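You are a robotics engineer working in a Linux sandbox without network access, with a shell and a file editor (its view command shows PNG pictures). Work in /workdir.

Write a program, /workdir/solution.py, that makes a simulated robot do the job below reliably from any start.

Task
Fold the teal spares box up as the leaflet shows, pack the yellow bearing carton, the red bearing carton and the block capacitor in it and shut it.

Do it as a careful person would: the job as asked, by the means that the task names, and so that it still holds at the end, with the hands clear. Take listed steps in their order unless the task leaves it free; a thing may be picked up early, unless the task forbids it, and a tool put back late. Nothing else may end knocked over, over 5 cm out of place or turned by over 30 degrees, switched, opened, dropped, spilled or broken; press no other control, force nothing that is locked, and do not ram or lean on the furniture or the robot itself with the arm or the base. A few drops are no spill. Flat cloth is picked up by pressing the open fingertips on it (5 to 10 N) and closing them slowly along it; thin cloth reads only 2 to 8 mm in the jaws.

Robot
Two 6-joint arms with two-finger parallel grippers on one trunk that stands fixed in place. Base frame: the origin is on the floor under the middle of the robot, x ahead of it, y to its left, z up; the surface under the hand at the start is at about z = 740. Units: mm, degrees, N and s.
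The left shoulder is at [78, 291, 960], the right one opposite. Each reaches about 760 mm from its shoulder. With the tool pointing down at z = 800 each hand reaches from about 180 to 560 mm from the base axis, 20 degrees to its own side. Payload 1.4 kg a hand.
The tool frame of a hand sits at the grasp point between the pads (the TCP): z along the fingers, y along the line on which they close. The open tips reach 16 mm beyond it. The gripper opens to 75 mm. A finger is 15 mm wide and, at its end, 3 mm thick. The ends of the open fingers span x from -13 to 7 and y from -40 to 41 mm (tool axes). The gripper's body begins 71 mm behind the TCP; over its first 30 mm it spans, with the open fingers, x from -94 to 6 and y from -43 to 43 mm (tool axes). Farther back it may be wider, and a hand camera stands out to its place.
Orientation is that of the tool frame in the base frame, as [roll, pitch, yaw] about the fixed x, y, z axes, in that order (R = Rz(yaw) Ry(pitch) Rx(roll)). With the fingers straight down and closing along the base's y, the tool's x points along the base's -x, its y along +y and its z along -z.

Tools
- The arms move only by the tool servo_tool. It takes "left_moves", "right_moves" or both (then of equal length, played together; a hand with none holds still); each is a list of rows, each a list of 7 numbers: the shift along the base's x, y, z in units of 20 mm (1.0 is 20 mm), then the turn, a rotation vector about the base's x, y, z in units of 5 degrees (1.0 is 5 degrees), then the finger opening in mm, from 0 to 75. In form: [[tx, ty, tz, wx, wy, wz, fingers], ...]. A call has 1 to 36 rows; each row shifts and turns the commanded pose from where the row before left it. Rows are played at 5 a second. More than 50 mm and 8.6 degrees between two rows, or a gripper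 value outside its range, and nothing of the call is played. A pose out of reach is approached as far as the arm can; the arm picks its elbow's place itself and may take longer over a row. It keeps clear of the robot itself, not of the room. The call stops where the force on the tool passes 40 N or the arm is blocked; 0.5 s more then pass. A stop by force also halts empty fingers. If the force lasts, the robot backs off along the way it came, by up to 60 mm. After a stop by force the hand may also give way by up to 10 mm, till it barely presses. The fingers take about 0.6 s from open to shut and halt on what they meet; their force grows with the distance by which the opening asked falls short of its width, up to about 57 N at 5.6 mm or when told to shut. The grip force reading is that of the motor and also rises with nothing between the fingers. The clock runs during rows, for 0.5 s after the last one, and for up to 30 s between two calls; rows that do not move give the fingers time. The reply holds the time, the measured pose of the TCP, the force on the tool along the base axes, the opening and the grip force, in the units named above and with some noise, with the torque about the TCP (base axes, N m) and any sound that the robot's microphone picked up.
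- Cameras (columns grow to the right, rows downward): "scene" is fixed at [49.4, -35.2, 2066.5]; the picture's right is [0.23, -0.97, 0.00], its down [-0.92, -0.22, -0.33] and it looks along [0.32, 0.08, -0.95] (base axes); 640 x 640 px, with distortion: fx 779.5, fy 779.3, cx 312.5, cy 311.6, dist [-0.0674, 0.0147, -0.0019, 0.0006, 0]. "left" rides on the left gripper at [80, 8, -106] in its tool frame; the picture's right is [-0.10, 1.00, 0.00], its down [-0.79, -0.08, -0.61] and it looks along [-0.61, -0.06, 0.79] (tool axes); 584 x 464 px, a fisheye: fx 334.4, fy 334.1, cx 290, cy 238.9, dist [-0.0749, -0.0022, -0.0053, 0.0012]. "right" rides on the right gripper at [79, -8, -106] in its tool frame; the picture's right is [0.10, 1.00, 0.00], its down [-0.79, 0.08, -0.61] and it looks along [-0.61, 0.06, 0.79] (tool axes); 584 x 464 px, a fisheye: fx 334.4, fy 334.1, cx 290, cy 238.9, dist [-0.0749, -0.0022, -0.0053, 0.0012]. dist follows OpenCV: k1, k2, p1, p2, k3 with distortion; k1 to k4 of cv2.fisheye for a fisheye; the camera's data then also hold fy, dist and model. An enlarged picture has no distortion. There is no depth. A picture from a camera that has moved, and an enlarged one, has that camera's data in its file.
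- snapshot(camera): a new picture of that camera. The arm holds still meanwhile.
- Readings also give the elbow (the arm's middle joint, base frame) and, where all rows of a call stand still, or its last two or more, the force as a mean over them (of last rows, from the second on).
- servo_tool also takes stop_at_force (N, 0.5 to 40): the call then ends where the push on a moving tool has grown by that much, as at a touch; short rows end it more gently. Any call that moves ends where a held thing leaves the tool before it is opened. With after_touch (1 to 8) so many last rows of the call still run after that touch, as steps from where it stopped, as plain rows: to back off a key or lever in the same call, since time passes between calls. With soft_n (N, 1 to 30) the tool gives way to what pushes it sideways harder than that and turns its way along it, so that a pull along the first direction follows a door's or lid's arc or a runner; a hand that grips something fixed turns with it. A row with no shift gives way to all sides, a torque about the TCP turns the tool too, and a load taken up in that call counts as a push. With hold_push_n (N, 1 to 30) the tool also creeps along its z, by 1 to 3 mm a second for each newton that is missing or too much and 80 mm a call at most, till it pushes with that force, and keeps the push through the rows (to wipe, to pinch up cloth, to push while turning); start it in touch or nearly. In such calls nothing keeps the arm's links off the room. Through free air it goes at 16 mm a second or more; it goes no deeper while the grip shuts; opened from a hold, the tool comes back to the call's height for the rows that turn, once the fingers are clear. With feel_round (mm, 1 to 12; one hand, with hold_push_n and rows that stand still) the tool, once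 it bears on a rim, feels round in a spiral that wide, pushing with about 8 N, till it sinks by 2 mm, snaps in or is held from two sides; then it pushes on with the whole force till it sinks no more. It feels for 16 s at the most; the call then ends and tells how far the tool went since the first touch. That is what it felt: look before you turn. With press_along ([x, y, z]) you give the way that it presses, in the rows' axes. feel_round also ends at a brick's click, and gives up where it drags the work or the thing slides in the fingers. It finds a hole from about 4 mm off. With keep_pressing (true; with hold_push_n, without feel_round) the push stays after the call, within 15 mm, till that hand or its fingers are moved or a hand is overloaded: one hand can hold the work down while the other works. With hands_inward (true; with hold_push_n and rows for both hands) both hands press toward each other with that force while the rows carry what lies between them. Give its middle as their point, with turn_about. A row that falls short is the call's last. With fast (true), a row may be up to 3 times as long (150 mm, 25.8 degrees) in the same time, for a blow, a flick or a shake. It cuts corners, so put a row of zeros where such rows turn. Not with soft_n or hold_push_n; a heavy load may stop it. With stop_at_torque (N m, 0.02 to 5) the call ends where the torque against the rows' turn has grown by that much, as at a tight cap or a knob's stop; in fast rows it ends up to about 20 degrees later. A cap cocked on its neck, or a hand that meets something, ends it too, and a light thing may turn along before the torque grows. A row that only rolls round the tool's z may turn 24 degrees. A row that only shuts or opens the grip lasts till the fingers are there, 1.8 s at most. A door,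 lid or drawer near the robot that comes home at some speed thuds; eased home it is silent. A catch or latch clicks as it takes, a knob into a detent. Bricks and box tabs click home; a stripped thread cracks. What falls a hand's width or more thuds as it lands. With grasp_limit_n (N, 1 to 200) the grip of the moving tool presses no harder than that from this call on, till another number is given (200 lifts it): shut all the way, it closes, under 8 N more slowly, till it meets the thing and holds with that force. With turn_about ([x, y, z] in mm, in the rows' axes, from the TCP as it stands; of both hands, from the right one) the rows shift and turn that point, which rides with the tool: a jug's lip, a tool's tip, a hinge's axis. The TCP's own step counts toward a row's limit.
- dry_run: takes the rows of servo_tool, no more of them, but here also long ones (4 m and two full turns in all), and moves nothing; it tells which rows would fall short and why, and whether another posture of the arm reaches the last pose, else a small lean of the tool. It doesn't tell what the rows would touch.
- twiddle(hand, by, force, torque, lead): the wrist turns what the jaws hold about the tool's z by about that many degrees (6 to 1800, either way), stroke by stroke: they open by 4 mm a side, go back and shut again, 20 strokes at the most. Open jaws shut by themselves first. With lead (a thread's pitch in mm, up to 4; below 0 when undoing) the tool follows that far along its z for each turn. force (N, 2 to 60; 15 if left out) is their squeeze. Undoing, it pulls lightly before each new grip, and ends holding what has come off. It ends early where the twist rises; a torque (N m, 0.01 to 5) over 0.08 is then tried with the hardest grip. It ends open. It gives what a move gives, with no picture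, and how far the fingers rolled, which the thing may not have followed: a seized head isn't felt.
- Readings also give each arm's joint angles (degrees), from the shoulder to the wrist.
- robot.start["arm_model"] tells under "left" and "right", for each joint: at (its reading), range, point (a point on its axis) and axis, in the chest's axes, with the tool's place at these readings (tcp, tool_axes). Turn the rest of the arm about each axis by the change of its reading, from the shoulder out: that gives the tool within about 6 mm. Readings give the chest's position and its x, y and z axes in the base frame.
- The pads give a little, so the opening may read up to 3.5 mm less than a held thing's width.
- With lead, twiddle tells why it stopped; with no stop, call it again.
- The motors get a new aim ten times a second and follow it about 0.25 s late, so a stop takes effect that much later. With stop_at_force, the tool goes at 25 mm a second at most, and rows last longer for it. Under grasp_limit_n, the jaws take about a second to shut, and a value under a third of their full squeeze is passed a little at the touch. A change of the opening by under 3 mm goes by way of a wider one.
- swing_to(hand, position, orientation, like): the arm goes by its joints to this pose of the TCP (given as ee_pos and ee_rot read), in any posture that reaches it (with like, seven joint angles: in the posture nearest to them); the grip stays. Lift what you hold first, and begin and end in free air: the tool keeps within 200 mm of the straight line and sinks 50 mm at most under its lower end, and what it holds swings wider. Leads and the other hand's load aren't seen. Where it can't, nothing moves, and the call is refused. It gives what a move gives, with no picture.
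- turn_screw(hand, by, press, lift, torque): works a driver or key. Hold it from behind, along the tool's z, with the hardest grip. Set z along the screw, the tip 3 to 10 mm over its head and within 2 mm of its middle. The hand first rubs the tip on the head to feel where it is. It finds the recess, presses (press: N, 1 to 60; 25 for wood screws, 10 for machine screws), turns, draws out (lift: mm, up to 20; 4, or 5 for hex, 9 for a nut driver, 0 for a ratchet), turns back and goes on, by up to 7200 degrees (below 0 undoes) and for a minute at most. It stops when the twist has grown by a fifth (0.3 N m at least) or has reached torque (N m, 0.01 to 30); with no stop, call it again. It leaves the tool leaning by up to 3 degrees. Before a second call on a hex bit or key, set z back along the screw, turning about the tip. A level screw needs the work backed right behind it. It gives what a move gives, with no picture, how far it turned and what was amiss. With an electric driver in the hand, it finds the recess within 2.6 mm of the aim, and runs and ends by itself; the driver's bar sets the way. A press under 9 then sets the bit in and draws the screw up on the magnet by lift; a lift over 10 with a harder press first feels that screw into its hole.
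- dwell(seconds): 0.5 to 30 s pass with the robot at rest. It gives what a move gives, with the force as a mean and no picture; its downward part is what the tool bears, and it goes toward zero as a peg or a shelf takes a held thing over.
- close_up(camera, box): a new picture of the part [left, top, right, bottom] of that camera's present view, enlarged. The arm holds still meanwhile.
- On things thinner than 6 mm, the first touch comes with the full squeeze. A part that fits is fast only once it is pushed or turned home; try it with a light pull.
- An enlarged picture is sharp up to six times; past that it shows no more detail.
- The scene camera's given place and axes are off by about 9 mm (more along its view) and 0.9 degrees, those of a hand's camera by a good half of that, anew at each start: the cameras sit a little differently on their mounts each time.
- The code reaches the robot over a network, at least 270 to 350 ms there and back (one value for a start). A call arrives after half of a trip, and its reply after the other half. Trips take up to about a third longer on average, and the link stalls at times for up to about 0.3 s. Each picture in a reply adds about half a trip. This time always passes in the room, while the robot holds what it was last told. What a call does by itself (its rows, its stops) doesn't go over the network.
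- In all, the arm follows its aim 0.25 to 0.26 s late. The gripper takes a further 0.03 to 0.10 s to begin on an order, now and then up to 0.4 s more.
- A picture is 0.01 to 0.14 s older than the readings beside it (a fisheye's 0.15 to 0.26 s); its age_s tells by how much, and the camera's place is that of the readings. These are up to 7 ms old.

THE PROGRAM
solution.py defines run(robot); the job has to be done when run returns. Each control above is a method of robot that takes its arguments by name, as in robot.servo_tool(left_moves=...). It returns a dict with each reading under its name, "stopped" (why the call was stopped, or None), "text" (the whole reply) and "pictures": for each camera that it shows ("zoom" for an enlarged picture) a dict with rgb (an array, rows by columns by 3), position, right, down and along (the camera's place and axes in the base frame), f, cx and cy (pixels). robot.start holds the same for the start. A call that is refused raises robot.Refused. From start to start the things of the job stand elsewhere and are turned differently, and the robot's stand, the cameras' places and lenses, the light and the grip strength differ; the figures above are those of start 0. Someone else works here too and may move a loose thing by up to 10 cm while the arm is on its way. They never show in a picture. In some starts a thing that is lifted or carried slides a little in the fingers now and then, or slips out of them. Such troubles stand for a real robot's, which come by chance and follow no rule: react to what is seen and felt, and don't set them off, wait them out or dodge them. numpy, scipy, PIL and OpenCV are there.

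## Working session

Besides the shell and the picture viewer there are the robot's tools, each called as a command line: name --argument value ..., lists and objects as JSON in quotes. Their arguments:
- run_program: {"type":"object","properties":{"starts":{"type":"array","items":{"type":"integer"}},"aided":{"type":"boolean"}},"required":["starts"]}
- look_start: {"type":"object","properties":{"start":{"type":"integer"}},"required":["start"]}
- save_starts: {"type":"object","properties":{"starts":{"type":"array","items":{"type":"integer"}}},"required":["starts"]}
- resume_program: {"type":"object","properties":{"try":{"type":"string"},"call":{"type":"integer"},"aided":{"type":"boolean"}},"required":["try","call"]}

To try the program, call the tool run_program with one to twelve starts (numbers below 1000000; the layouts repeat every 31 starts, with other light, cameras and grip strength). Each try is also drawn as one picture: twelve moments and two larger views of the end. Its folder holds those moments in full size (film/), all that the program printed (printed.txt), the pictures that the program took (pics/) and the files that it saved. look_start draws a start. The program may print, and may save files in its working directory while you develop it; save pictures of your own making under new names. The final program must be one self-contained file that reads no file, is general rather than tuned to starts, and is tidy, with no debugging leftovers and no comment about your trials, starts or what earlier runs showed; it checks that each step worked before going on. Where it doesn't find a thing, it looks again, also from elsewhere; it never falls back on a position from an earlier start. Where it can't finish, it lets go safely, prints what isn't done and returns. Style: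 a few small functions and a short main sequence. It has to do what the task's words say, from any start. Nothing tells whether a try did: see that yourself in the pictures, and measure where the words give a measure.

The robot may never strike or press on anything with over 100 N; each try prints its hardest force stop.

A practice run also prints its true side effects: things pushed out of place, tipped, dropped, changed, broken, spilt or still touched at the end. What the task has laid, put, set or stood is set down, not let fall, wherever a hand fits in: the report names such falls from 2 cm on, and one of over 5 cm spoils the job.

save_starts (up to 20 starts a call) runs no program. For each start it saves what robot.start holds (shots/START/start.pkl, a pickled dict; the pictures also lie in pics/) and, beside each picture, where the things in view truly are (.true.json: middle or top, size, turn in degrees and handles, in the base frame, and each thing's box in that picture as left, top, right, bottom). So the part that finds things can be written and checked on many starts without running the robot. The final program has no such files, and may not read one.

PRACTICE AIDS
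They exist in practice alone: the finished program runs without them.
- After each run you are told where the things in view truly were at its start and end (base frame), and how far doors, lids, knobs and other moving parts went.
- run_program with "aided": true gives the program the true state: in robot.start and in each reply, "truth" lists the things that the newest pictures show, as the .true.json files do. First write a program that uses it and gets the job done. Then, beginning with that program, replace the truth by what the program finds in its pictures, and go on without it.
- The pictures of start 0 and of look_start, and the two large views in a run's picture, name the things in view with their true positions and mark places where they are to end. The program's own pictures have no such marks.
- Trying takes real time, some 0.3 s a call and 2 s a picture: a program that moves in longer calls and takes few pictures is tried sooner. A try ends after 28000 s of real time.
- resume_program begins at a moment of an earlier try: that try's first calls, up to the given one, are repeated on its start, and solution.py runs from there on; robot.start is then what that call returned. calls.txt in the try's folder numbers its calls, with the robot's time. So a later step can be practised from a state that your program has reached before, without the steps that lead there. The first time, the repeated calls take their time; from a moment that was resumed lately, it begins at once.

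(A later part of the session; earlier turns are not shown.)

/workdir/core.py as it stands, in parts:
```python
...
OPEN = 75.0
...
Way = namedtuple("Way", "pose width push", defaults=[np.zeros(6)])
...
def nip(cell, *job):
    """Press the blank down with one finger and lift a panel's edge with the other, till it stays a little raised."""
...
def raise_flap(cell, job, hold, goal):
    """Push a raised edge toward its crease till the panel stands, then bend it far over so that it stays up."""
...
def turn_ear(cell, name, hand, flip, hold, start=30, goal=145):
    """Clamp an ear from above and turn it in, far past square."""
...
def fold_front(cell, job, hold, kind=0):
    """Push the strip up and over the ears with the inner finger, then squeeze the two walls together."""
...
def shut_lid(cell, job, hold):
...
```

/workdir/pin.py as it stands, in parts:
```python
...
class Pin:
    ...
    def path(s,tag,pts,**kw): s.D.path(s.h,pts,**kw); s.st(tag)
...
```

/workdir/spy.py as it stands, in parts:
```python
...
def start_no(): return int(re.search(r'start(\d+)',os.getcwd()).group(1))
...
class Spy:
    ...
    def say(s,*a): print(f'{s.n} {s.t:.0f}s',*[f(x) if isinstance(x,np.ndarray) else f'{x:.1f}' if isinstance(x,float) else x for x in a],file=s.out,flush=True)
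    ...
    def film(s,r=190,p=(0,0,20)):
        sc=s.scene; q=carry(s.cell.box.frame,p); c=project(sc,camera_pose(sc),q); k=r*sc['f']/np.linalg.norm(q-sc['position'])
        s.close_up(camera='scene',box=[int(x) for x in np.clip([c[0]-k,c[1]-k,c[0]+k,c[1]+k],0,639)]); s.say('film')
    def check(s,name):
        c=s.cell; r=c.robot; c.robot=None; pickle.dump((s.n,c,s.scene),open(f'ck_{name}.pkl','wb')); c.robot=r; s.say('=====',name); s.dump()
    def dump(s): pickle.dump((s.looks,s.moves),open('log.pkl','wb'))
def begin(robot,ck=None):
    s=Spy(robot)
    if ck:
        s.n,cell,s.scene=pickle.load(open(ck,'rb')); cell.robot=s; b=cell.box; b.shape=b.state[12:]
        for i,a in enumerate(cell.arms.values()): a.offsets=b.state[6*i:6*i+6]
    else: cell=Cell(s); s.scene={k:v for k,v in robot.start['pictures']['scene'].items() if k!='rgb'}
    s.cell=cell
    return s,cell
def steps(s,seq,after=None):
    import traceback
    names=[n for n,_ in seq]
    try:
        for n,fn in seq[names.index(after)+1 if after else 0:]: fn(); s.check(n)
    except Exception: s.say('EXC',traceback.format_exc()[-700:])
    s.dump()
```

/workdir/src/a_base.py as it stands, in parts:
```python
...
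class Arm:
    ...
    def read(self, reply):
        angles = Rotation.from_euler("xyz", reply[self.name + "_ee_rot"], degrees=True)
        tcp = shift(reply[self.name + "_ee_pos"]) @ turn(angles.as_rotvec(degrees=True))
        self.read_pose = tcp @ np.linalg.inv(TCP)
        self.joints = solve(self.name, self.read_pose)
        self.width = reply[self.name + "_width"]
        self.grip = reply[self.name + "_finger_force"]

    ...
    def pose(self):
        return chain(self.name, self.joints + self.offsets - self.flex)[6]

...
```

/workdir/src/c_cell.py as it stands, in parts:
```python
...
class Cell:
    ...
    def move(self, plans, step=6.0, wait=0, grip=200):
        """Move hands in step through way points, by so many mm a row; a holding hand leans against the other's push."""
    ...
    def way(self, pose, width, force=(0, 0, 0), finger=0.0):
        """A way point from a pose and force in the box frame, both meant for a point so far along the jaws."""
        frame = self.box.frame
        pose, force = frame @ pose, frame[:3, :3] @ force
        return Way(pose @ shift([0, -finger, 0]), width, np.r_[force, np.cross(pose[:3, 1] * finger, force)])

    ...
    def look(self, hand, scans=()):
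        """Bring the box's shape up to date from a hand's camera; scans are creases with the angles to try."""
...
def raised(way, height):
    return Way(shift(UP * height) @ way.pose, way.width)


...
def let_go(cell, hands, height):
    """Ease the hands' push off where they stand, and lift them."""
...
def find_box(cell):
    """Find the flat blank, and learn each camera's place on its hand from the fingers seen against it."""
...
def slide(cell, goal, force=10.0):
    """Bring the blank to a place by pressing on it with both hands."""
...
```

```bash
cd /workdir; cat src/c_cell.py src/d_fold.py; cat spy.py solution.py; cat build.py sh.py
```

```text
# ---------------------------------------------------------------- moving and looking

CRUISE = TABLE + 85
HOMES = {"left": Way(aim((330, 290, CRUISE + 60), 180), OPEN), "right": Way(aim((330, -290, CRUISE + 60), 180), OPEN)}


def route(hand, start, end, height):
    """Way points from one free pose to another, above a height where they lie apart."""
    if np.linalg.norm((end.pose - start.pose)[:2, 3]) < 12 and np.linalg.norm(turn_between(start.pose, end.pose)) < 12:
        return line(start, end, 25)
    first, last = (shift(UP * max(height - way.pose[2, 3], 0)) @ way.pose for way in (start, end))
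    joints = solve(hand, np.array([first, last]))
    count = int(max(np.linalg.norm((last - first)[:3, 3]) / 40, np.linalg.norm(np.ptp(joints, axis=0)[3:]) / 8)) + 1
    ways = [Way(first, start.width)]
    for share in np.arange(1, count + 1) / count:
        pose = chain(hand, joints[0] + share * (joints[1] - joints[0]))[6]
        pose[:3, 3] = blend(first, last, share)[:3, 3]
        ways.append(Way(pose, end.width))
    return line(start, ways[0], 25) + ways[1:] + line(ways[-1], end, 20)


def side_by_side(routes):
    """The way points of the hands as pairs; a hand that is done waits."""
    length = max(map(len, routes.values()))
    return [{hand: ways[min(step, len(ways) - 1)] for hand, ways in routes.items()} for step in range(length)]


class Cell:
    """The robot and what it knows of the box."""

    def __init__(self, robot):
        self.robot = robot
        self.arms = {hand: Arm(hand, robot.start) for hand in HANDS}
        self.box = Tracker(self.arms)
        self.cruise = CRUISE
        self.holder = None

    def play(self, routes, grip=200):
        """Play the hands' way points together."""
        rows = {hand: [] for hand in routes}
        for ways in side_by_side(routes):
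            parts = {hand: self.arms[hand].rows(way) for hand, way in ways.items()}
            for hand, part in parts.items():
                rows[hand] += part + [[0] * 6 + part[0][6:]] * (max(map(len, parts.values())) - len(part))
        for first in range(0, max(map(len, rows.values())), 36):
            moves = {hand + "_moves": part[first:first + 36] for hand, part in rows.items()}
            reply = self.robot.servo_tool(**moves, grasp_limit_n=grip)
            for arm in self.arms.values():
                arm.read(reply)
            self.robot.played(self, routes, first + 36 >= max(map(len, rows.values())))  #dbg
            if reply["stopped"]:
                for arm in self.arms.values():
                    arm.restart()
                raise Trouble("a move was stopped: " + reply["stopped"])
            for hand in routes:
                if f"{hand} hand out of reach" in reply["text"]:
                    self.arms[hand].adrift = True
                    raise Trouble(f"the {hand} hand could not get where it should")

    def move(self, plans, step=6.0, wait=0, grip=200):
        """Move hands in step through way points, by so many mm a row; a holding hand leans against the other's push."""
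        if self.holder and self.holder not in plans:
            hold, (ways,) = self.arms[self.holder].way, plans.values()
            plans = {**plans, self.holder: [hold._replace(push=np.r_[-way.push[:2] / 2, hold.push[2:]]) for way in ways]}
        routes = {hand: [self.arms[hand].way] for hand in plans}
        for goals in side_by_side(plans):
            count = max(steps_between(routes[hand][-1], goal, step) for hand, goal in goals.items())
            for hand, goal in goals.items():
                routes[hand] += between(routes[hand][-1], goal, count)
        self.play({hand: ways[1:] + ways[-1:] * wait for hand, ways in routes.items()}, grip)

    def settle(self, arm):
        """In free air, make the robot's command a known one again by naming it outright."""
        arm.restart()
        angles = Rotation.from_matrix(arm.command[:3, :3]).as_euler("xyz", degrees=True)
        arm.read(self.robot.swing_to(hand=arm.name, position=arm.command[:3, 3].tolist(), orientation=angles.tolist()))
        arm.adrift = False

    def room(self, stages):
        """The routes for stages of goals, and how near the arms come to each other on them."""
        now = {hand: arm.way for hand, arm in self.arms.items()}
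        plans, passed = [], []
        for goals in stages:
            plans.append({hand: route(hand, now[hand], goal, self.cruise) for hand, goal in goals.items()})
            for ways in side_by_side(plans[-1]):
                now.update(ways)
                passed.append([solve(hand, now[hand].pose) for hand in HANDS])
        return clearance(*np.moveaxis(passed, 1, 0)).min(), plans

    def travel(self, **goals):
        """Take free hands to poses in free air, together or in turn, as keeps the arms apart."""
        for hand in goals:
            if self.arms[hand].adrift:
                self.settle(self.arms[hand])
        turns = [{hand: goal} for hand, goal in goals.items()]
        choices = [[goals], turns, turns[::-1]]
        if len(goals) == 2:
            choices += [[{hand: HOMES[hand]}] + order for hand, order in zip(goals, (turns[::-1], turns))]
        options = []
        for stages in choices:
            options.append(self.room(stages))
            if options[-1][0] > 22:
                break
        for routes in max(options, key=lambda option: option[0])[1]:
            self.play({hand: ways + ways[-1:] for hand, ways in routes.items()})

    def way(self, pose, width, force=(0, 0, 0), finger=0.0):
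        """A way point from a pose and force in the box frame, both meant for a point so far along the jaws."""
        frame = self.box.frame
        pose, force = frame @ pose, frame[:3, :3] @ force
        return Way(pose @ shift([0, -finger, 0]), width, np.r_[force, np.cross(pose[:3, 1] * finger, force)])

    def picture(self, camera):
        return View(self.robot.snapshot(camera=camera)["pictures"][camera])

    def look(self, hand, scans=()):
        """Bring the box's shape up to date from a hand's camera; scans are creases with the angles to try."""
        arm, view = self.arms[hand], self.picture(hand)
        for name, angles in scans:
            self.box.scan(arm, view, name, angles)
        self.robot.looking(self, hand, view)  #dbg
        if not self.box.update(arm, view):
            self.robot.looked(self, hand, view, "lost")  #dbg
            place = search_box([(view, self.box.eye(arm, view))], self.box.shape, np.arange(-60, 61, 3))[1]
            self.box.expect_place(place)
            if not self.box.update(arm, view, (30, 20, 10, 5, 3, 3)):
                self.robot.looked(self, hand, view, "lost again")  #dbg
                raise Trouble("the box does not show as expected")
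        self.robot.looked(self, hand, view, "")  #dbg
        return view


def raised(way, height):
    return Way(shift(UP * height) @ way.pose, way.width)


def press_down(cell, goals):
    """Lower hands gently on to what lies under them and build up their push."""
    cell.move({hand: [raised(way, 9)] for hand, way in goals.items()}, step=16)
    cell.move({hand: [raised(way, 0), way._replace(push=way.push / 6), way] for hand, way in goals.items()}, step=3.5)


def let_go(cell, hands, height):
    """Ease the hands' push off where they stand, and lift them."""
    plans, cell.holder = {}, None
    for hand in hands:
        arm = cell.arms[hand]
        eased = raised(arm.way, 0)
        eased.pose[:2, 3] = arm.pose[:2, 3]
        plans[hand] = [eased, raised(eased, 6), raised(eased, height)]
    cell.move(plans, step=18)


def sweep(cell, hand, ways, stride):
    """Lead a hand along an arc, a stride ahead of where it has got to, and push harder when it falls behind."""
    last, done, effort = len(ways) - 1, 0, 1.0
    for _ in range(last // stride + 12):
        target = min(done + stride, last)
        middle = ways[(done + target + 1) // 2]
        push = middle.push * min(effort, 22 / np.linalg.norm(middle.push[:3]))
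        cell.move({hand: [middle._replace(push=push), ways[target]._replace(push=push)]}, step=9)
        done = np.argmin([np.linalg.norm((way.pose - cell.arms[hand].pose)[:3, 3]) for way in ways])
        cell.robot.say("   sweep", target, done, effort)  #dbg
        if done >= last - 3:
            return
        effort = np.clip(effort + (target - done - 1) / (3 * stride), 0.8, 2.6)
    raise Trouble("a panel would not bend far enough")


def find_box(cell):
    """Find the flat blank, and learn each camera's place on its hand from the fingers seen against it."""
    views = [(View(picture), camera_pose(picture)) for picture in cell.robot.start["pictures"].values()]
    cell.box.expect_place(search_box(views, cell.box.shape, np.arange(-180, 180, 4))[1])
    for hand, other in (HANDS, HANDS[::-1]):
        arm = cell.arms[hand]
        for spot in ((0, 0), (-30, 0), (30, 0), (0, 25), (0, -25)):
            point = carry(cell.box.frame, (*spot, 55))
            reach = point - SHOULDERS[hand]
            pose = aim(point, np.degrees(np.arctan2(-reach[1], -reach[0])), np.interp(np.hypot(*reach[:2]), [420, 600], [0, 28]))
            cell.travel(**{hand: Way(pose, OPEN), other: HOMES[other]})
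            zoom = cell.robot.close_up(camera=hand, box=[130, 95, 460, 390])["pictures"]["zoom"]
            mount = fit_mount(zoom, np.linalg.inv(arm.read_pose) @ camera_pose(zoom))
            if mount is not None:
                break
        else:
            raise Trouble("the fingers were not seen against the blank")
        arm.mount = mount
        cell.robot.say("mount", hand, mount[:3, 3], spot)  #dbg
        view = cell.picture(hand)
        place = search_box([(view, cell.box.eye(arm, view))], cell.box.shape, np.arange(-12, 13, 3))[1]
        if not cell.box.update(arm, view, (30, 20, 10, 5, 3, 3), place):
            cell.look(hand)
        cell.robot.looked(cell, hand, view, "first")  #dbg


# ---------------------------------------------------------------- sliding the blank

PRESS_SPOTS = [(0, 0), (-45, 0), (-150, 0), (-150, 45), (-150, -45), (95, 0), (170, 0), (225, 0),
               (0, 100), (0, -100), (-95, 100), (-95, -100), (92, 100), (92, -100)]
TABLE_NEAR = 280


def slide_path(start, goal):
    goal = np.r_[goal[:2], start[2] + wrap(goal[2] - start[2])]
    return np.linspace(start, goal, int(np.linalg.norm((goal - start) * [1, 1, 2.6]) / 10) + 2)


def pressing(hand, points):
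    """Poses of a hand that presses on these points, leaning toward its shoulder where they are far."""
    reach = points - SHOULDERS[hand]
    leans = np.interp(np.hypot(reach[:, 0], reach[:, 1]), [400, 520], [0, 14])
    return np.array([aim(point, 180, 0, lean, np.degrees(np.arctan2(-y, -x)))
                     for point, lean, (x, y, _) in zip(points, leans, reach)])


def plan_stroke(box, path):
    """The pair of spots on flat panels by which two hands can take the blank farthest along a path."""
    frames = np.array([on_table(place) for place in path])
    rim = rim_in_space(panel_poses(box.shape), UP)[0]
    standing = rim[rim[:, 2] > TABLE + 15]
    spots = [spot for spot in np.c_[PRESS_SPOTS, np.full(len(PRESS_SPOTS), CARD)]
             if np.linalg.norm((standing - carry(box.frame, spot))[:, :2], axis=1).min(initial=99) > 58]
    tracks = [frames[:, :3, :3] @ spot + frames[:, :3, 3] for spot in spots]
    poses = {hand: np.array([pressing(hand, track) for track in tracks]) for hand in HANDS}
    joints = {hand: solve(hand, poses[hand]) for hand in HANDS}
    usable = {hand: (joint_margins(hand, poses[hand]) > 10) & (np.array(tracks)[..., 0] > TABLE_NEAR) for hand in HANDS}
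    best = (0, 0, None, None)
    for left, right in np.ndindex(len(spots), len(spots)):
        span = np.linalg.norm(spots[left] - spots[right])
        if span > 165 and usable["left"][left, 0] and usable["right"][right, 0]:
            good = usable["left"][left] & usable["right"][right] & (clearance(joints["left"][left], joints["right"][right]) > 30)
            merit = min(span, 300) - abs(spots[left][1]) - abs(spots[right][1])
            best = max(best, (np.argmin(np.r_[good, False]), merit, left, right), key=lambda choice: choice[:2])
    if best[0] < 2:
        raise Trouble("the blank cannot be reached with both hands")
    return best[0], dict(zip(HANDS, (spots[best[2]], spots[best[3]])))


def slide(cell, goal, force=10.0):
    """Bring the blank to a place by pressing on it with both hands."""
    for _ in range(8):
        start = cell.box.shape[:3].copy()
        if np.linalg.norm(start[:2] - goal[:2]) < 9 and abs(wrap(start[2] - goal[2])) < 3:
            return
        count, spots = plan_stroke(cell.box, slide_path(start, goal))
        cell.travel(**{hand: Way(shift(UP * 40) @ pressing(hand, carry(cell.box.frame, [spot]))[0], 0)
                       for hand, spot in spots.items()})
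        for hand in HANDS:
            cell.look(hand)
        if np.linalg.norm(cell.box.shape[:2] - start[:2]) > 25:
            continue
        path = slide_path(cell.box.shape[:3], goal)[:count + 1]
        landing, stroke = {}, {}
        for hand, spot in spots.items():
            track = np.array([carry(on_table(place), spot) for place in path])
            poses, ahead = pressing(hand, track), np.gradient(track, axis=0)
            pushes = force * (0.55 * ahead / np.linalg.norm(ahead, axis=1)[:, None] - UP)
            landing[hand] = Way(poses[0], 0, np.r_[-force * UP, 0, 0, 0])
            stroke[hand] = [Way(pose, 0, np.r_[push, 0, 0, 0]) for pose, push in zip(poses, pushes)]
            stroke[hand] += stroke[hand][-1:] + [landing[hand]._replace(pose=poses[-1])]
        press_down(cell, landing)
        cell.play(stroke)
        let_go(cell, HANDS, 40)
        cell.box.expect_place(path[-1])
        cell.look("left")
    raise Trouble("the blank could not be slid to its place")


# ---------------------------------------------------------------- folding

def crease_moment(angle):
    """N mm for each mm of a crease's length, while it is bent for the first time."""
    return np.interp(angle, [0, 10, 28, 60, 90, 180], [0, 1.1, 2.05, 1.65, 1.3, 1.15])


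def along_and_normal(angle):
    return heading(angle)[:2], heading(angle + 90)[:2]


class Section:
    """A hand that works across one crease, in the upright plane through a point of it."""

    def __init__(self, cell, name, hand, camera, pitch=0):
        self.cell, self.name, self.hand = cell, name, hand
        panel = PANELS[name]
        self.camera, self.pitch, self.out = panel.out + camera, pitch, panel.out
        self.hinge = np.array([*panel.hinge, 6.3 * abs(np.sin(np.radians(pitch)))])
        self.outer = np.sign(aim((0, 0, 0), self.camera)[:3, 1] @ heading(self.out))
        outline = np.array(panel.outline) - panel.hinge
        self.length = 46.5 if name == "inner wall" else (outline @ heading(self.out)[:2]).max()
        self.span = np.ptp(outline @ heading(self.out + 90)[:2])

    def finger(self, side, spot, lean, width, force=(0, 0), opening=None):
< truncated lines 296-326 >
... cell.arms[work.hand], (-22, CARD), min(work.length + 27, OPEN)
    level = np.degrees(CARD / width) + 0.8
    for _ in range(4):
        cell.travel(**{work.hand: work.finger(-1, (-22, 62), 2, width), other_hand(work.hand): HOMES[other_hand(work.hand)]})
        cell.look(work.hand)
        rest = work.finger(-1, inner, level, width)._replace(push=np.r_[-10 * UP, 0, 0, 0])
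        press_down(cell, {work.hand: rest})
        work.move([work.finger(-1, inner, level, work.length + 22, opening=0)._replace(push=rest.push)], wait=4, grip=7)
        firm = work.finger(-1, inner, level, work.length + 21, (0, -21), 0)
        work.move([firm._replace(push=firm.push + [0, 0, -4, 0, 0, 0])]
                  + [work.finger(-1, inner, lean, work.length + 20, (0, -25), 0) for lean in (-4, -11, -18)], grip=15)
        outer = carry(np.linalg.inv(cell.box.frame) @ arm.pose, (0, work.outer * arm.width / 2, 0)) - work.hinge
        work.move([work.finger(-1, inner, -18, work.length + 20, (0, -force), OPEN) for force in (15, 5, 1)]
                  + [work.finger(-1, (-22, 40), -8, work.length + 20, opening=OPEN)], step=13)
        cell.robot.say("nipped", np.linalg.norm(outer) - work.length)  #dbg
        if np.linalg.norm(outer) > work.length - 9:
            return
    raise Trouble(f"the edge of the {work.name} could not be lifted")


def holding(cell, hold, force=0.0):
    spot, *posture = hold
    return cell.way(aim((*spot, CARD), *posture), 0, (0, 0, -force))


def take_hold(cell, hand, start, hold, force):
    """Bring one hand to the start of its work, and hold the blank down with the other."""
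    other = other_hand(hand)
    cell.travel(**{hand: start, other: raised(holding(cell, hold), 62)})
    cell.look(other)
    press_down(cell, {other: holding(cell, hold, force)})
    cell.holder = other
    cell.look(hand)


def raise_flap(cell, job, hold, goal):
    """Push a raised edge toward its crease till the panel stands, then bend it far over so that it stays up."""
    work = Section(cell, *job)
    take_hold(cell, work.hand, work.poker((work.length + 11, 62)), hold, 20)
    press_down(cell, {work.hand: work.poker((work.length + 11, 0), (0, -2))})
    work.move([work.poker((work.length + 3, 0.5), (-force, -1.5)) for force in (0.5, 3, 6)]
              + [work.pushing(angle) for angle in (8, 8, 12, 16, 20)], step=3)
    sweep(cell, work.hand, [work.pushing(angle) for angle in np.r_[20:70, 70:goal + 1:1.5]], 11)
    work.move([work.pushing(angle, 0.3) for angle in np.linspace(goal, 100, 6)]
              + [work.pushing(100, 0), work.poker((22, 40)), work.poker((25, 70))], step=11)
    cell.box.expect_angle(work.name, 0.61 * goal - 12, 5)
    let_go(cell, [cell.holder], 62)


def turn_ear(cell, name, hand, flip, hold, start=30, goal=145):
    """Clamp an ear from above and turn it in, far past square."""
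    panel = PANELS[name]
    sense = -np.sign(panel.hinge[0] * panel.hinge[1])
    corner = np.array([panel.hinge[0], 76.5 * np.sign(panel.hinge[1]), 0])

    def clamping(angle, width, rise=0.0):
        toward = panel.out + sense * angle
        return cell.way(aim(corner + 36 * heading(toward) + (29 + rise) * UP, toward + flip), width)

    def astride(rise):
        flat = corner + 36 * heading(panel.out) + (0, 38 * np.sign(panel.hinge[1]), CARD / 2)
        ear = carry(panel_poses(cell.box.shape)[NAMES.index(name)], flat)
        way = clamping(start, 54, rise)
        across = way.pose[:3, 1]
        return way._replace(pose=shift(across * (across @ (ear - way.pose[:3, 3]))) @ way.pose)

    take_hold(cell, hand, astride(45), hold, 10)
    cell.move({hand: [astride(22), astride(0)]}, step=9, wait=1)
    cell.move({hand: [clamping(start, 0)]}, wait=3, grip=30)
    cell.move({hand: [clamping(angle, 0, 1.5) for angle in np.linspace(start, goal, 24)]}, wait=2, grip=30)
    cell.robot.say("ear max")  #dbg
    cell.move({hand: [clamping(angle, 0) for angle in np.linspace(goal, 88, 10)]}, grip=30)
    cell.move({hand: [clamping(88, 30), clamping(88, 30), clamping(88, 30, 45)]}, step=14)
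    cell.box.expect_angle(name, 82)
    let_go(cell, [cell.holder], 62)


def lifting(work, side, length, angle, lean, width, under):
    """The way point at which a leaning finger carries the end of a row of panels up about the first crease."""
    along, normal = along_and_normal(angle)
    spot = length * along + CARD / 2 * ([0, 1] - normal) - under * heading(90 - lean)[:2] + [3.5 * (side < 1), 0]
    force = crease_moment(0.75 * max(angle, 8)) * work.span / length
    return work.finger(side, spot, lean, width, force * normal - np.interp(angle, [0, 20, 50], [4, 3.5, 0]) * along)


def get_under(work, side, length, lean, width):
    press_down(work.cell, {work.hand: work.finger(side, (length + 10, 0.5), lean, width, (0, -2.5))})
    work.move([work.finger(side, (length + 3.5 * (side < 1) - 1, 1), lean, width, force) for force in ((-1, -2), (-3.5, -1))], step=3)


def rolling(work, angle):
    along, normal = along_and_normal(90 + angle)
    spot = (-3.4, 49.5) + 34 * along - 4.8 * normal
    force = np.interp(angle, [0, 50, 140], [2.5, 7, 5]) * (normal - 0.2 * along)
    return work.finger(-1, spot, np.interp(angle, [100, 150], [20, 6]), np.interp(angle, [90, 150], [45, 30]), force)


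def fold_front(cell, job, hold, kind=0):
    """Push the strip up and over the ears with the inner finger, then squeeze the two walls together."""
    work = Section(cell, *job)
    if kind == 0:
        take_hold(cell, work.hand, work.finger(1, (111, 62), 18, 28), hold, 22)
        get_under(work, 1, 101.5, 18, 28)
        sweep(cell, work.hand, [lifting(work, 1, 100, angle, 18, 28, np.interp(angle, [4, 70], [6, 16])) for angle in range(4, 96)], 12)
        work.move([work.finger(1, spot, 18, 28) for spot in ((20, 82), (60, 66), (85, 70), (100, 105))], step=14)
        work.move([work.finger(-1, (85, 105), 20, 45), work.finger(-1, (85, 62), 20, 45)], step=12)
        work.move([work.finger(-1, spot, 20, 45, (-force, 0)) for spot, force in
                   (((62, 64), 0), ((40, 74), 1), ((18, 81), 2), ((4, 82), 2.5))], step=9)
    else:
        take_hold(cell, work.hand, work.finger(-1, (111, 62), 24, 0), hold, 22)
        get_under(work, -1, 101.5, 24, 0)
        sweep(cell, work.hand, [lifting(work, -1, 100, angle, np.interp(angle, [40, 80], [24, 20]), np.interp(angle, [45, 85], [0, 45]),
                                         np.interp(angle, [4, 85], [6, 17])) for angle in range(4, 91)], 12)
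    cell.robot.film()  #dbg
    sweep(cell, work.hand, [rolling(work, angle) for angle in range(0, 151)], 18)
    cell.robot.film()  #dbg
    work.move([work.finger(0, (-3.4 - 0.2 * opening, 18), 0, opening) for opening in (24, 16)], wait=1)
    work.move([work.finger(0, (-3.4, 18), 0, 0)], wait=4, grip=40)
    work.move([work.finger(0, (-3.4, height), 0, 30) for height in (18, 18, 18, 75)], step=14)
    for name in ("front wall", "wall top", "inner wall", "left side", "right side", "left front ear", "right front ear"):
        cell.box.expect_angle(name, 90, 3)
    let_go(cell, [cell.holder], 62)


def shut_lid(cell, job, hold):
    work, clamp = Section(cell, *job), Section(cell, "front wall", *hold)

    def closing(angle):
        along, normal = along_and_normal(90 + angle)
        return work.finger(1, (0, 49.5) + 112 * along - 3 * normal, 18, 60, 2.5 * (normal - 0.5 * along))

    cell.travel(**{work.hand: work.finger(1, (191, 70), 18, 60), clamp.hand: clamp.finger(0, (-3.4, 75), 0, 36)})
    cell.look(clamp.hand)
    clamp.move([clamp.finger(0, (-3.4, 24), 0, 36)], step=10)
    clamp.move([clamp.finger(0, (-3.4, 24), 0, 0, (0, -4))], wait=3)
    cell.holder = clamp.hand
    cell.look(work.hand)
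    get_under(work, 1, 182.5, 18, 60)
    sweep(cell, work.hand, [lifting(work, 1, 181, angle, 18, 60, np.interp(angle, [0, 25, 70], [1, 6, 18])) for angle in range(1, 91)], 10)
    work.move([closing(angle) for angle in (0, 7, 14, 20)], step=8)
    cell.holder = None
    cell.robot.film()  #dbg
    clamp.move([clamp.finger(0, spot, 0, 36) for spot in ((-3.4, 24), (-3.4, 24), (-3.4, 24), (5, 60), (110, 70))], step=14)
    sweep(cell, work.hand, [closing(angle) for angle in range(20, 93)], 10)
"""dev harness: logs, checkpoints"""
import sys,os,re,pickle,time,copy; sys.path.insert(0,'/workdir')
import numpy as np
from core import *
import core
np.set_printoptions(precision=1,suppress=True,linewidth=220)
def start_no(): return int(re.search(r'start(\d+)',os.getcwd()).group(1))
def short(n): return ''.join(w[0] for w in n.split()) if ' ' in n else n
def f(a,p=1): return '['+' '.join(f'{x:.{p}f}' for x in a)+']'
class Spy:
    def __init__(s,robot,n=0):
        s.r=robot; s.start=robot.start; s.n=n; s.out=open('out.txt','w'); s.last=robot.start; s.looks=[]; s.moves=[]; s.truth={}; s.t=0; s.cell=None
    def __getattr__(s,k):
        fn=getattr(s.r,k)
        def call(**kw):
            r=fn(**kw); s.n+=1; s.last=r; s.t=r.get('time',s.t)
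            for t in r.get('truth',[]): s.truth[t['name']+str(t.get('size',[''])[0] if 'carton' in t['name'] else '')]=t
            return r
        return call
    def ang(s):
        o=''
        for t in s.last.get('truth',[]):
            if t['name']=='teal spares box': o=f"box({t['centre'][0]:.0f},{t['centre'][1]:.0f},{t['centre'][2]-741:.0f},{wrap(t['yaw']+90):.0f},t{t['tilt']}) "+o
            if 'now' in t and abs(t['now'])>1.5: o+=f"{short(t['name'][16:])}={t['now']:.0f} "
        return o
    def say(s,*a): print(f'{s.n} {s.t:.0f}s',*[f(x) if isinstance(x,np.ndarray) else f'{x:.1f}' if isinstance(x,float) else x for x in a],file=s.out,flush=True)
    def played(s,cell,routes,done):
        o=''; B=np.linalg.inv(cell.box.frame)
        for h in routes:
            a=cell.arms[h]; p=(B@a.pose)[:3,3]; o+=f" {h[0]}{f(p,0)}"+(f" e{f(p-(B@a.way.pose)[:3,3],0)}" if done else '')+f" w{a.width:.0f}"+(f" F{f(B[:3,:3]@a.way.push[:3],0)}" if a.way.push.any() else '')
            if done: s.moves.append((s.n,h,a.joints,a.wanted,a.slack.copy(),0,a.way.push,a.adrift,s.last[h+'_ft_force']))
        snd=[l for l in s.last['text'].splitlines() if re.search('sound|click|thud|short|heard',l,re.I)]
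        s.say('  .'+o,s.ang(),(s.last['stopped'] or '')[:150],' '.join(snd)[:200])
    def looking(s,cell,hand,view):
        a=cell.arms[hand]; s.looks.append(dict(n=s.n,hand=hand,state=cell.box.state.copy(),cover=cell.box.cover.copy(),mount=a.mount,lens=a.lens,truth=copy.deepcopy(s.truth)))
    def looked(s,cell,hand,view,tag):
        b=cell.box; s.say('look',hand[0],tag,b.last[0],b.last[1],f(b.shape[:3]),'off',f(cell.arms[hand].offsets),' '.join(f'{short(n)}={b.angle(n):.0f}' for n in NAMES[1:] if abs(b.angle(n))>2))
    def film(s,r=190,p=(0,0,20)):
        sc=s.scene; q=carry(s.cell.box.frame,p); c=project(sc,camera_pose(sc),q); k=r*sc['f']/np.linalg.norm(q-sc['position'])
        s.close_up(camera='scene',box=[int(x) for x in np.clip([c[0]-k,c[1]-k,c[0]+k,c[1]+k],0,639)]); s.say('film')
    def check(s,name):
        c=s.cell; r=c.robot; c.robot=None; pickle.dump((s.n,c,s.scene),open(f'ck_{name}.pkl','wb')); c.robot=r; s.say('=====',name); s.dump()
    def dump(s): pickle.dump((s.looks,s.moves),open('log.pkl','wb'))
def begin(robot,ck=None):
    s=Spy(robot)
    if ck:
        s.n,cell,s.scene=pickle.load(open(ck,'rb')); cell.robot=s; b=cell.box; b.shape=b.state[12:]
        for i,a in enumerate(cell.arms.values()): a.offsets=b.state[6*i:6*i+6]
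    else: cell=Cell(s); s.scene={k:v for k,v in robot.start['pictures']['scene'].items() if k!='rgb'}
    s.cell=cell
    return s,cell
def steps(s,seq,after=None):
    import traceback
    names=[n for n,_ in seq]
    try:
        for n,fn in seq[names.index(after)+1 if after else 0:]: fn(); s.check(n)
    except Exception: s.say('EXC',traceback.format_exc()[-700:])
    s.dump()
import sys; sys.path.insert(0,'/workdir')
from spy import *
def run(robot):
    s,c=begin(robot); V=start_no()//31
    R=np.arange(0,125,3.)
    def chk(h,*names): s.film(); c.look(h)
    def single(n,h,k,p0,p,hold,g): return (n.replace(' ','_'),lambda:(nip(c,n,h,k,p0),raise_flap(c,(n,h,k,p),hold,g),chk(h,n)))
    def ear(n,h,fl,hold): return (n.replace(' ','_'),lambda:(turn_ear(c,n,h,fl,hold),chk(h,n)))
    def sl(n,*p): return (n,lambda:slide(c,np.array(p,float)))
    B=sl('B',360,50,-82)
    ears=[ear('left back ear','right',0,((-150,0),-120,0,0,0)),ear('right back ear','right',180,((-150,0),-90,0,12,180)),
          ear('left front ear','left',0,((160,0),-150,0,0,0)),ear('right front ear','left',180,((220,0),-150,0,0,0))]
    front=[('nip',lambda:nip(c,'inner wall','left',90,0)),('front',lambda:(fold_front(c,('front wall','left',90,-15),((40,0),-120,0,12,-60),V%2),chk('left')))]
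    lid=[single('left wing','right',90,0,-30,((200,-30),150,0,22,180),172),single('right wing','right',-90,-5,-30,((200,30),-120,0,22,-150),172),single('flap','right',-90,5,0,((140,0),120,0,22,180),178)]
    shut=('shut',lambda:(shut_lid(c,('back wall','right',-90,30),('left',90,-15)),s.film(),let_go(c,['right'],50),s.film()))
    seq=[('find',lambda:find_box(c))]
    sides=('sides',lambda:(nip(c,'left side','left',90,6),nip(c,'right side','right',-90,0),raise_pair(c,[('left side','left',90,15),('right side','right',-90,-15)],145),chk('left')))
    if V<2: seq+=[sl('A',375,-65,-30),sides,B]+ears+front+lid+[shut]
    else: seq+=[B]+lid+front
    steps(s,seq)
#!/usr/bin/env python3
"""build.py dev -> core.py (with #dbg lines); build.py final -> solution.py without them"""
import glob,sys,re
t=''.join(open(f).read() for f in sorted(glob.glob('/workdir/src/?_*.py')))
if sys.argv[1:]==['final']:
    open('/workdir/solution.py','w').write(''.join(l for l in t.splitlines(True) if '#dbg' not in l))
open('/workdir/core.py','w').write(t)
#!/usr/bin/env python3
"""sh.py run_start from [to] [-l]: compact view of out.txt"""
import sys,re
L=open(f'runs/{sys.argv[1]}/out.txt').read().splitlines(); a=[x for x in sys.argv[2:] if x[0]!='-']
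def at(k): 
    if k.isdigit(): return next((i for i,l in enumerate(L) if l.split()[:1] and l.split()[0].isdigit() and int(l.split()[0])>=int(k)),len(L))
    return next((i for i,l in enumerate(L) if l.endswith('===== '+k)),len(L))
i=at(a[0]) if a else 0; j=at(a[1])+1 if len(a)>1 else len(L); prev={}; out=[]
for l in L[i:j]:
    if re.search(r'look [lr]  |film',l) and '-l' not in sys.argv: continue
    if l.startswith(' '):
        continue
    if 'sweep' in l and out: out[-1]+=' S'+'/'.join(l.split()[3:]); continue
    l=re.sub(r' \d+s +\.?','',l,count=1); l=l.replace('-0 ','0 ').replace('-0]','0]').replace(' w0','')
    if 'look' not in l:
        def same(m):
            k,v=m.group(1),m.group(2)
            if prev.get(k)==v: return ''
            prev[k]=v; return m.group(0)
        l=re.sub(r' (\w+)=(-?\d+)',same,l); l=re.sub(r' (box)(\(.*?\))',same,l)
        l=re.sub(r' ([lr])(\[[^]]*\] e\[[^]]*\])',same,l)
    out.append(re.sub(' +',' ',l)[:230])
print('\n'.join(out))
```

```bash
cd /workdir; sed -n 22,62p src/d_fold.py; cat tmp/fake.py tmp/opt5.py tmp/q2.py
```

```text
        self.outer = np.sign(aim((0, 0, 0), self.camera)[:3, 1] @ heading(self.out))
        outline = np.array(panel.outline) - panel.hinge
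        self.length = 46.5 if name == "inner wall" else (outline @ heading(self.out)[:2]).max()
        self.span = np.ptp(outline @ heading(self.out + 90)[:2])

    def finger(self, side, spot, lean, width, force=(0, 0), opening=None):
        """The way point with the outer (1) or inner (-1) finger's end at a spot (outward, up), leaning outward."""
        plane = np.stack([heading(self.out), UP], 1)
        pose = aim(self.hinge + plane @ spot, self.camera, self.pitch, lean, self.out)
        return self.cell.way(pose, width if opening is None else opening, plane @ force, side * self.outer * width / 2)

    def poker(self, spot, force=(0, 0)):
        """The way point with the shut fingers' end at a spot."""
        return self.finger(0, spot, 4, 0, force)

    def pushing(self, angle, share=1.0):
        """The way point that bends the panel at an angle: on its edge up to upright, then on its back."""
        along, normal = along_and_normal(angle)
        on_back = np.interp(angle, [75, 100], [0, 1])
        radius = self.length - 11 * on_back
        spot = CARD / 2 * ([0, 1] - normal) + radius * along + (1 - on_back) * np.array([3.5, -5]) - 2.5 * on_back * normal
        dip = np.interp(angle, [8, 20, 30, 60, 100, 180], [-8, 0, 6, 10, 14, 85])
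        force = crease_moment(max(angle, 22)) * self.span / radius / np.sin(np.radians(max(angle, 22) - dip))
        return self.poker(spot, -share * force * heading(dip)[:2])

    def move(self, ways, **how):
        self.cell.move({self.hand: ways}, **how)


def other_hand(hand):
    return HANDS[hand == "left"]


def nip(cell, *job):
    """Press the blank down with one finger and lift a panel's edge with the other, till it stays a little raised."""
    work = Section(cell, *job)
    arm, inner, width = cell.arms[work.hand], (-22, CARD), min(work.length + 27, OPEN)
    level = np.degrees(CARD / width) + 0.8
    for _ in range(4):
        cell.travel(**{work.hand: work.finger(-1, (-22, 62), 2, width), other_hand(work.hand): HOMES[other_hand(work.hand)]})
        cell.look(work.hand)
import sys,pickle,itertools; sys.path.insert(0,'/workdir')
from core import *
import core
np.set_printoptions(precision=0,suppress=True,linewidth=200)
ST=pickle.load(open('/workdir/shots/0/start.pkl','rb'))
class Null:
    start=ST
    def __getattr__(s,k): return lambda *a,**k:None
class FArm:
    def __init__(s,n): s.name=n; s.way=Way(np.eye(4),0); s.adrift=False; s.grip=20
    pose=property(lambda s:s.way.pose); width=property(lambda s:s.way.width)
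class Fake(Cell):
    """records both hands' ways in the box frame (box at the origin)"""
    def __init__(s,angles={}):
        super().__init__(Null()); s.arms={h:FArm(h) for h in HANDS}; s.both=[]
        for n,a in angles.items(): s.box.expect_angle(n,a)
    def play(s,routes,grip=200):
        for ways in side_by_side(routes):
            for h,w in ways.items(): s.arms[h].way=w
            s.both.append([a.way for a in s.arms.values()])
    def travel(s,**g): s.play({h:[w] for h,w in g.items()})
    def look(s,*a,**k): pass
core.sweep=lambda cell,h,w,stride: cell.move({h:w[::stride]+w[-1:]})
def record(fn,*args,angles={},every=3):
    c=Fake(angles); fn(c,*args); b=c.both[::every]+c.both[-1:]; record.w=np.array([[w.width for w in x] for x in b])
    return np.array([[shift(-UP*TABLE)@w.pose for w in x] for x in b]),np.array([[w.push for w in x] for x in b])
def postures(rec,place,k):
    P,F=rec; T=on_table(place); h=HANDS[k]; q=solve(h,T@P[:,k]); f=(F[:,k].reshape(-1,2,3)@T[:3,:3].T).reshape(-1,6)
    return np.concatenate([q,q+give(h,q,f)])
def single(h,q):
    """joint margin (deg), room margin (mm)"""
    jm=np.minimum(q-JOINT_RANGE[:,0],JOINT_RANGE[:,1]-q).min(); b=balls(h,q); r=BALLS[:,4]
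    body=np.maximum(b[...,0]-r-165,b[...,2]-r-885).min()
    leaf=np.maximum(570+.3*(b[...,2]-740)-b[...,0]-r,-30-b[...,1]-r)[:len(q)//2].min()
    return jm,body,leaf
def margins(rec,place):
    q=[postures(rec,place,k) for k in (0,1)]; s=[single(h,x) for h,x in zip(HANDS,q)]
    return np.array([s[0][0],s[1][0],min(s[0][1],s[1][1]),min(s[0][2],s[1][2]),clearance(*q).min()])
SC=np.array([2,2,1,1.5,1])
def score(m): return (m*SC).min()
from solid import *
from functools import lru_cache
H0=((0,0),0,0,0,0)
def worker(fn,hand,*a,angles={}):
    """worker poses, pushes and a mask of rows in which the holder is down"""
    P,F=record(fn,*a,angles=angles,every=4); k=HANDS.index(hand)
    return (P,F,record.w),np.abs(F[:,1-k,2])>1
UPS={'left side':80,'right side':80}
def options(op):
    o=[]
    for h in HANDS:
        if 'ear' in op: o+=[((h,f),worker(turn_ear,h,op,h,f,H0,angles=UPS)) for f in (0,180)]
        elif op=='front wall': o+=[((h,k,p),worker(fold_front,h,(op,h,k,p),H0)) for k in (90,-90) for p in (-30,-15,0,15,30)]
        else: o+=[((h,k,p),worker(raise_flap,h,(op,h,k,p),H0,145 if 'side' in op else 175)) for k in (90,-90) for p in (-30,-15,0,15,30)]
    if 'wing' in op or op=='flap':
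        t=solid(state(op)); o=[x for x in o if min(gap(t,p,w) for p,w in zip(x[1][0][0][:,HANDS.index(x[0][0])],x[1][0][2][:,HANDS.index(x[0][0])]))>9]
    return [(a,(r[:2],d)) for a,(r,d) in o]
SPOTS={'left side':[(0,-50),(0,-30),(0,-10)],'right side':[(0,50),(0,30),(0,10)],'left wing':[(200,-50),(200,-30),(200,-10)],'right wing':[(200,50),(200,30),(200,10)],'flap':[(140,0),(160,0)],'front wall':[(20,0),(40,0)],
 'left front ear':[(160,0),(220,0),(95,0),(-150,0)],'right front ear':[(160,0),(220,0),(95,0)],'left back ear':[(-150,0),(220,0),(-95,0),(-40,0)],'right back ear':[(-150,0),(220,0),(-95,0),(-40,0)]}
@lru_cache(None)
def holders(op):
    L=[(s,c,0,l,t) for s in SPOTS[op] for c in range(-180,180,30) for l,t in [(0,0)]+[(l,t) for l in (12,22,30) for t in range(-180,180,30)]]
    t=solid(state(op)); L=[l for l in L if gap(t,aim((*l[0],CARD),*l[1:]))>9]
    return L,np.array([aim((*s,CARD),*p) for s,*p in L])
def hold_ok(op,place,h):
    L,P=holders(op); q=solve(h,on_table(place)@P); F=np.tile([0,0,-(10 if 'ear' in op else 24 if 'front' in op else 19),0,0,0.],(len(q),1))
    Q=np.stack([q,q+give(h,q,F),solve(h,shift(UP*62)@on_table(place)@P)],1)
    jm=np.minimum(Q-JOINT_RANGE[:,0],JOINT_RANGE[:,1]-Q).min((1,2)); b=balls(h,Q); r=BALLS[:,4]
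    body=np.maximum(b[...,0]-r-165,b[...,2]-r-885).min((1,2)); leaf=np.maximum(570+.3*(b[...,2]-740)-b[...,0]-r,-30-b[...,1]-r)[:,0].min(1)
    deep=np.linalg.norm((chain(h,Q[:,1])[:,6]-chain(h,Q[:,0])[:,6])[:,:3,3],axis=1)
    s=np.minimum(np.minimum(np.minimum(2*jm,body),1.5*leaf),155-deep); lean=np.array([l[3] for l in L]); keep=np.nonzero(s>12)[0]
    return keep,b[keep],np.minimum(s[keep],40),lean[keep]
OPT={}
def best(op,place):
    if op not in OPT: OPT[op]=options(op)
    out=(-99,); hk={}
    for o,(rec,down) in OPT[op]:
        h=o[0]; k=HANDS.index(h); q=postures(rec,place,k); s=single(h,q); s0=min(2*s[0],s[1],1.5*s[2])
        if s0<max(out[0],0): out=max(out,(round(min(s0,-1)),o),key=lambda x:x[0]); continue
        oh=HANDS[1-k]
        if oh not in hk: hk[oh]=hold_ok(op,place,oh)
        keep,b,sh,lean=hk[oh]
        if not len(keep): continue
        wb=balls(h,q[np.r_[down,down]][::2]); r=BALLS[:,4]; W=wb.reshape(-1,3); wr=np.tile(r,len(wb))
        B=b.reshape(-1,3); d=np.sqrt(np.maximum((B**2).sum(1)[:,None]+(W**2).sum(1)-2*B@W.T,0))-wr
        cl=(d.min(1).reshape(len(keep),3,-1)-r).min((1,2))
        t=np.minimum(np.minimum(cl,sh),s0)-.25*lean-.15*abs(o[2] if len(o)>2 else 0); i=t.argmax()
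        out=max(out,(round(t[i]),o,holders(op)[0][keep[i]],[round(x) for x in (*s,sh[i],cl[i])]),key=lambda x:x[0])
    return out
@lru_cache(None)
def pairs(a,b,goal):
    opts=[(k,p) for k in (90,-90) for p in (-30,-15,0,15,30)]
    return opts,{o1+o2:record(raise_pair,[(a,'left',*o1),(b,'right',*o2)],goal,every=5) for o1 in opts for o2 in opts}
@lru_cache(None)
def shuts():
    opts=[(k,p) for k in (90,-90) for p in (-30,-15,0,15,30)]
    return opts,{o1+o2:record(shut_lid,('back wall','right',*o2),('left',*o1),every=4) for o1 in opts for o2 in opts}
def pair(op,pl):
    opts,R=shuts() if op=='shut' else pairs('left '+op,'right '+op,145 if op=='side' else 178)
    sl={o:single('left',postures(R[o+opts[0]],pl,0)) for o in opts}; sr={o:single('right',postures(R[opts[0]+o],pl,1)) for o in opts}
    c=[(-1,)]
    for o1,o2 in itertools.product(opts,opts):
        if min(sl[o1])<0 or min(sr[o2])<0: continue
        m=margins(R[o1+o2],pl); c.append((round(min(score(m),40)-.15*(abs(o1[1])+abs(o2[1]))),o1+o2,m))
    return max(c,key=lambda x:x[0])
def any_op(op,pl): return pair(op,pl) if op in('side','wing','shut') else best(op,pl)
OPS=('side','left front ear','right front ear','left back ear','right back ear','front wall','wing','left wing','right wing','flap','shut')
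if __name__=='__main__':
    res={}
    for u in eval(sys.argv[1]):
      for x in (300,330,360,390,420):
        for y in (-80,-40,0,40,80,130,180):
            res[x,y,u]=[any_op(op,(x,y,u))[0] for op in OPS]
    pickle.dump(res,open(sys.argv[2],'wb'))
from opt5 import *
pl=eval(sys.argv[1])
for op in sys.argv[2].split(','): print(op,any_op(op,pl))
```

View /workdir/start0/pics/000_scene.png

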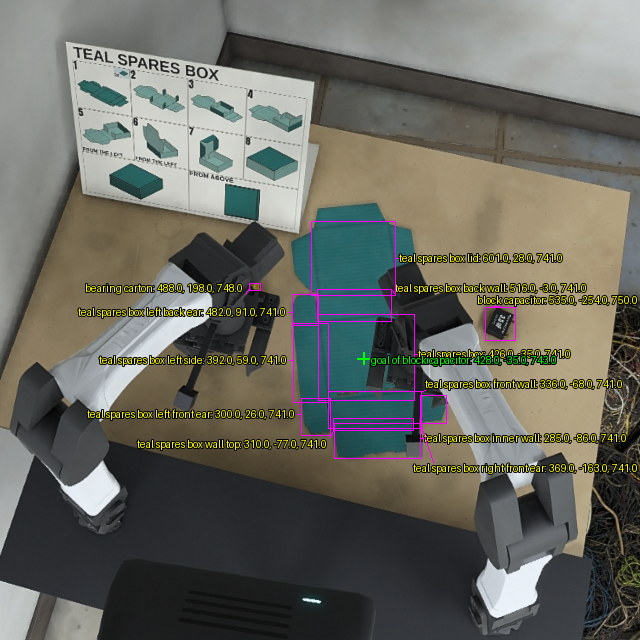

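```bash
cd /workdir; python3 - <<'E'
import re
p='src/c_cell.py'; t=open(p).read()
t=t.replace('''def sweep(cell, hand, ways, stride):''','''def withdraw(cell):
    """Let go of whatever the hands touch, and lift them straight up."""
    cell.holder = None
    plans = {}
    for hand, arm in cell.arms.items():
        eased = Way(arm.pose, min(arm.width + 16, OPEN) if arm.grip > 10 and arm.way.width < arm.width - 1 else arm.way.width)
        plans[hand] = [eased, eased, eased, raised(eased, max(cell.cruise - eased.pose[2, 3], 0))]
    cell.move(plans, step=10)


def sweep(cell, hand, ways, stride):''')
open(p,'w').write(t)
p='spy.py'; t=open(p).read()
t=t[:t.index('def steps')]+'''def steps(s,seq,after=None,tries=1):
    import traceback
    names=[n for n,_ in seq]; bad=0
    for n,fn in seq[names.index(after)+1 if after else 0:]:
        try: fn()
        except Trouble as e:
            s.say('TROUBLE',e); bad+=1
            try: s.film(); withdraw(s.cell)
            except Trouble as e: s.say('TROUBLE2',e); break
            if bad>tries: break
        except Exception: s.say('EXC',traceback.format_exc()[-700:]); break
        s.check(n)
    s.dump()
'''
open(p,'w').write(t)
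E
cat > solution.py <<'E'
import sys; sys.path.insert(0,'/workdir')
from spy import *
def run(robot):
    s,c=begin(robot); V=start_no()//31
    def chk(h): s.film(); c.look(h)
    def single(n,h,k,p0,p,hold,g): return (n.replace(' ','_'),lambda:(nip(c,n,h,k,p0),raise_flap(c,(n,h,k,p),hold,g),chk(h)))
    def ear(n,h,fl,hold): return (n.replace(' ','_'),lambda:(turn_ear(c,n,h,fl,hold),chk(h)))
    def sl(n,*p): return (n,lambda:slide(c,np.array(p,float)))
    B=sl('B',360,50,-82)
    ears=[ear('left back ear','right',0,((-150,0),-120,0,0,0)),ear('right back ear','right',180,((-150,0),-90,0,12,180)),
          ear('left front ear','left',0,((160,0),-150,0,0,0)),ear('right front ear','left',180,((220,0),-150,0,0,0))]
    front=[('nip',lambda:nip(c,'inner wall','left',90,0)),('front',lambda:(fold_front(c,('front wall','left',90,-15),((40,0),-120,0,12,-60),V%2),chk('left')))]
    lid=[single('left wing','right',90,0,-30,((200,-30),150,0,22,180),172),single('right wing','right',-90,-5,-30,((200,30),-120,0,22,-150),172),single('flap','right',-90,5,0,((140,0),120,0,22,180),178)]
    shut=('shut',lambda:(shut_lid(c,('back wall','right',-90,30),('left',90,-15)),s.film(),let_go(c,['right'],50),s.film()))
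    seq=[('find',lambda:find_box(c))]
    sides=[single('left side','left',90,3,15,((0,-30),180,0,22,-60),145),single('right side','right',-90,0,-15,((0,50),-150,0,22,180),145)]
    if V<2: seq+=[sl('A',380,-40,-25)]+sides+[B]+ears+front+lid+[shut]
    else: seq+=[B]+front+lid+[shut]
    steps(s,seq,tries=2)
E
./build.py; python3 -c "import core"
```

```text
(no output)
```

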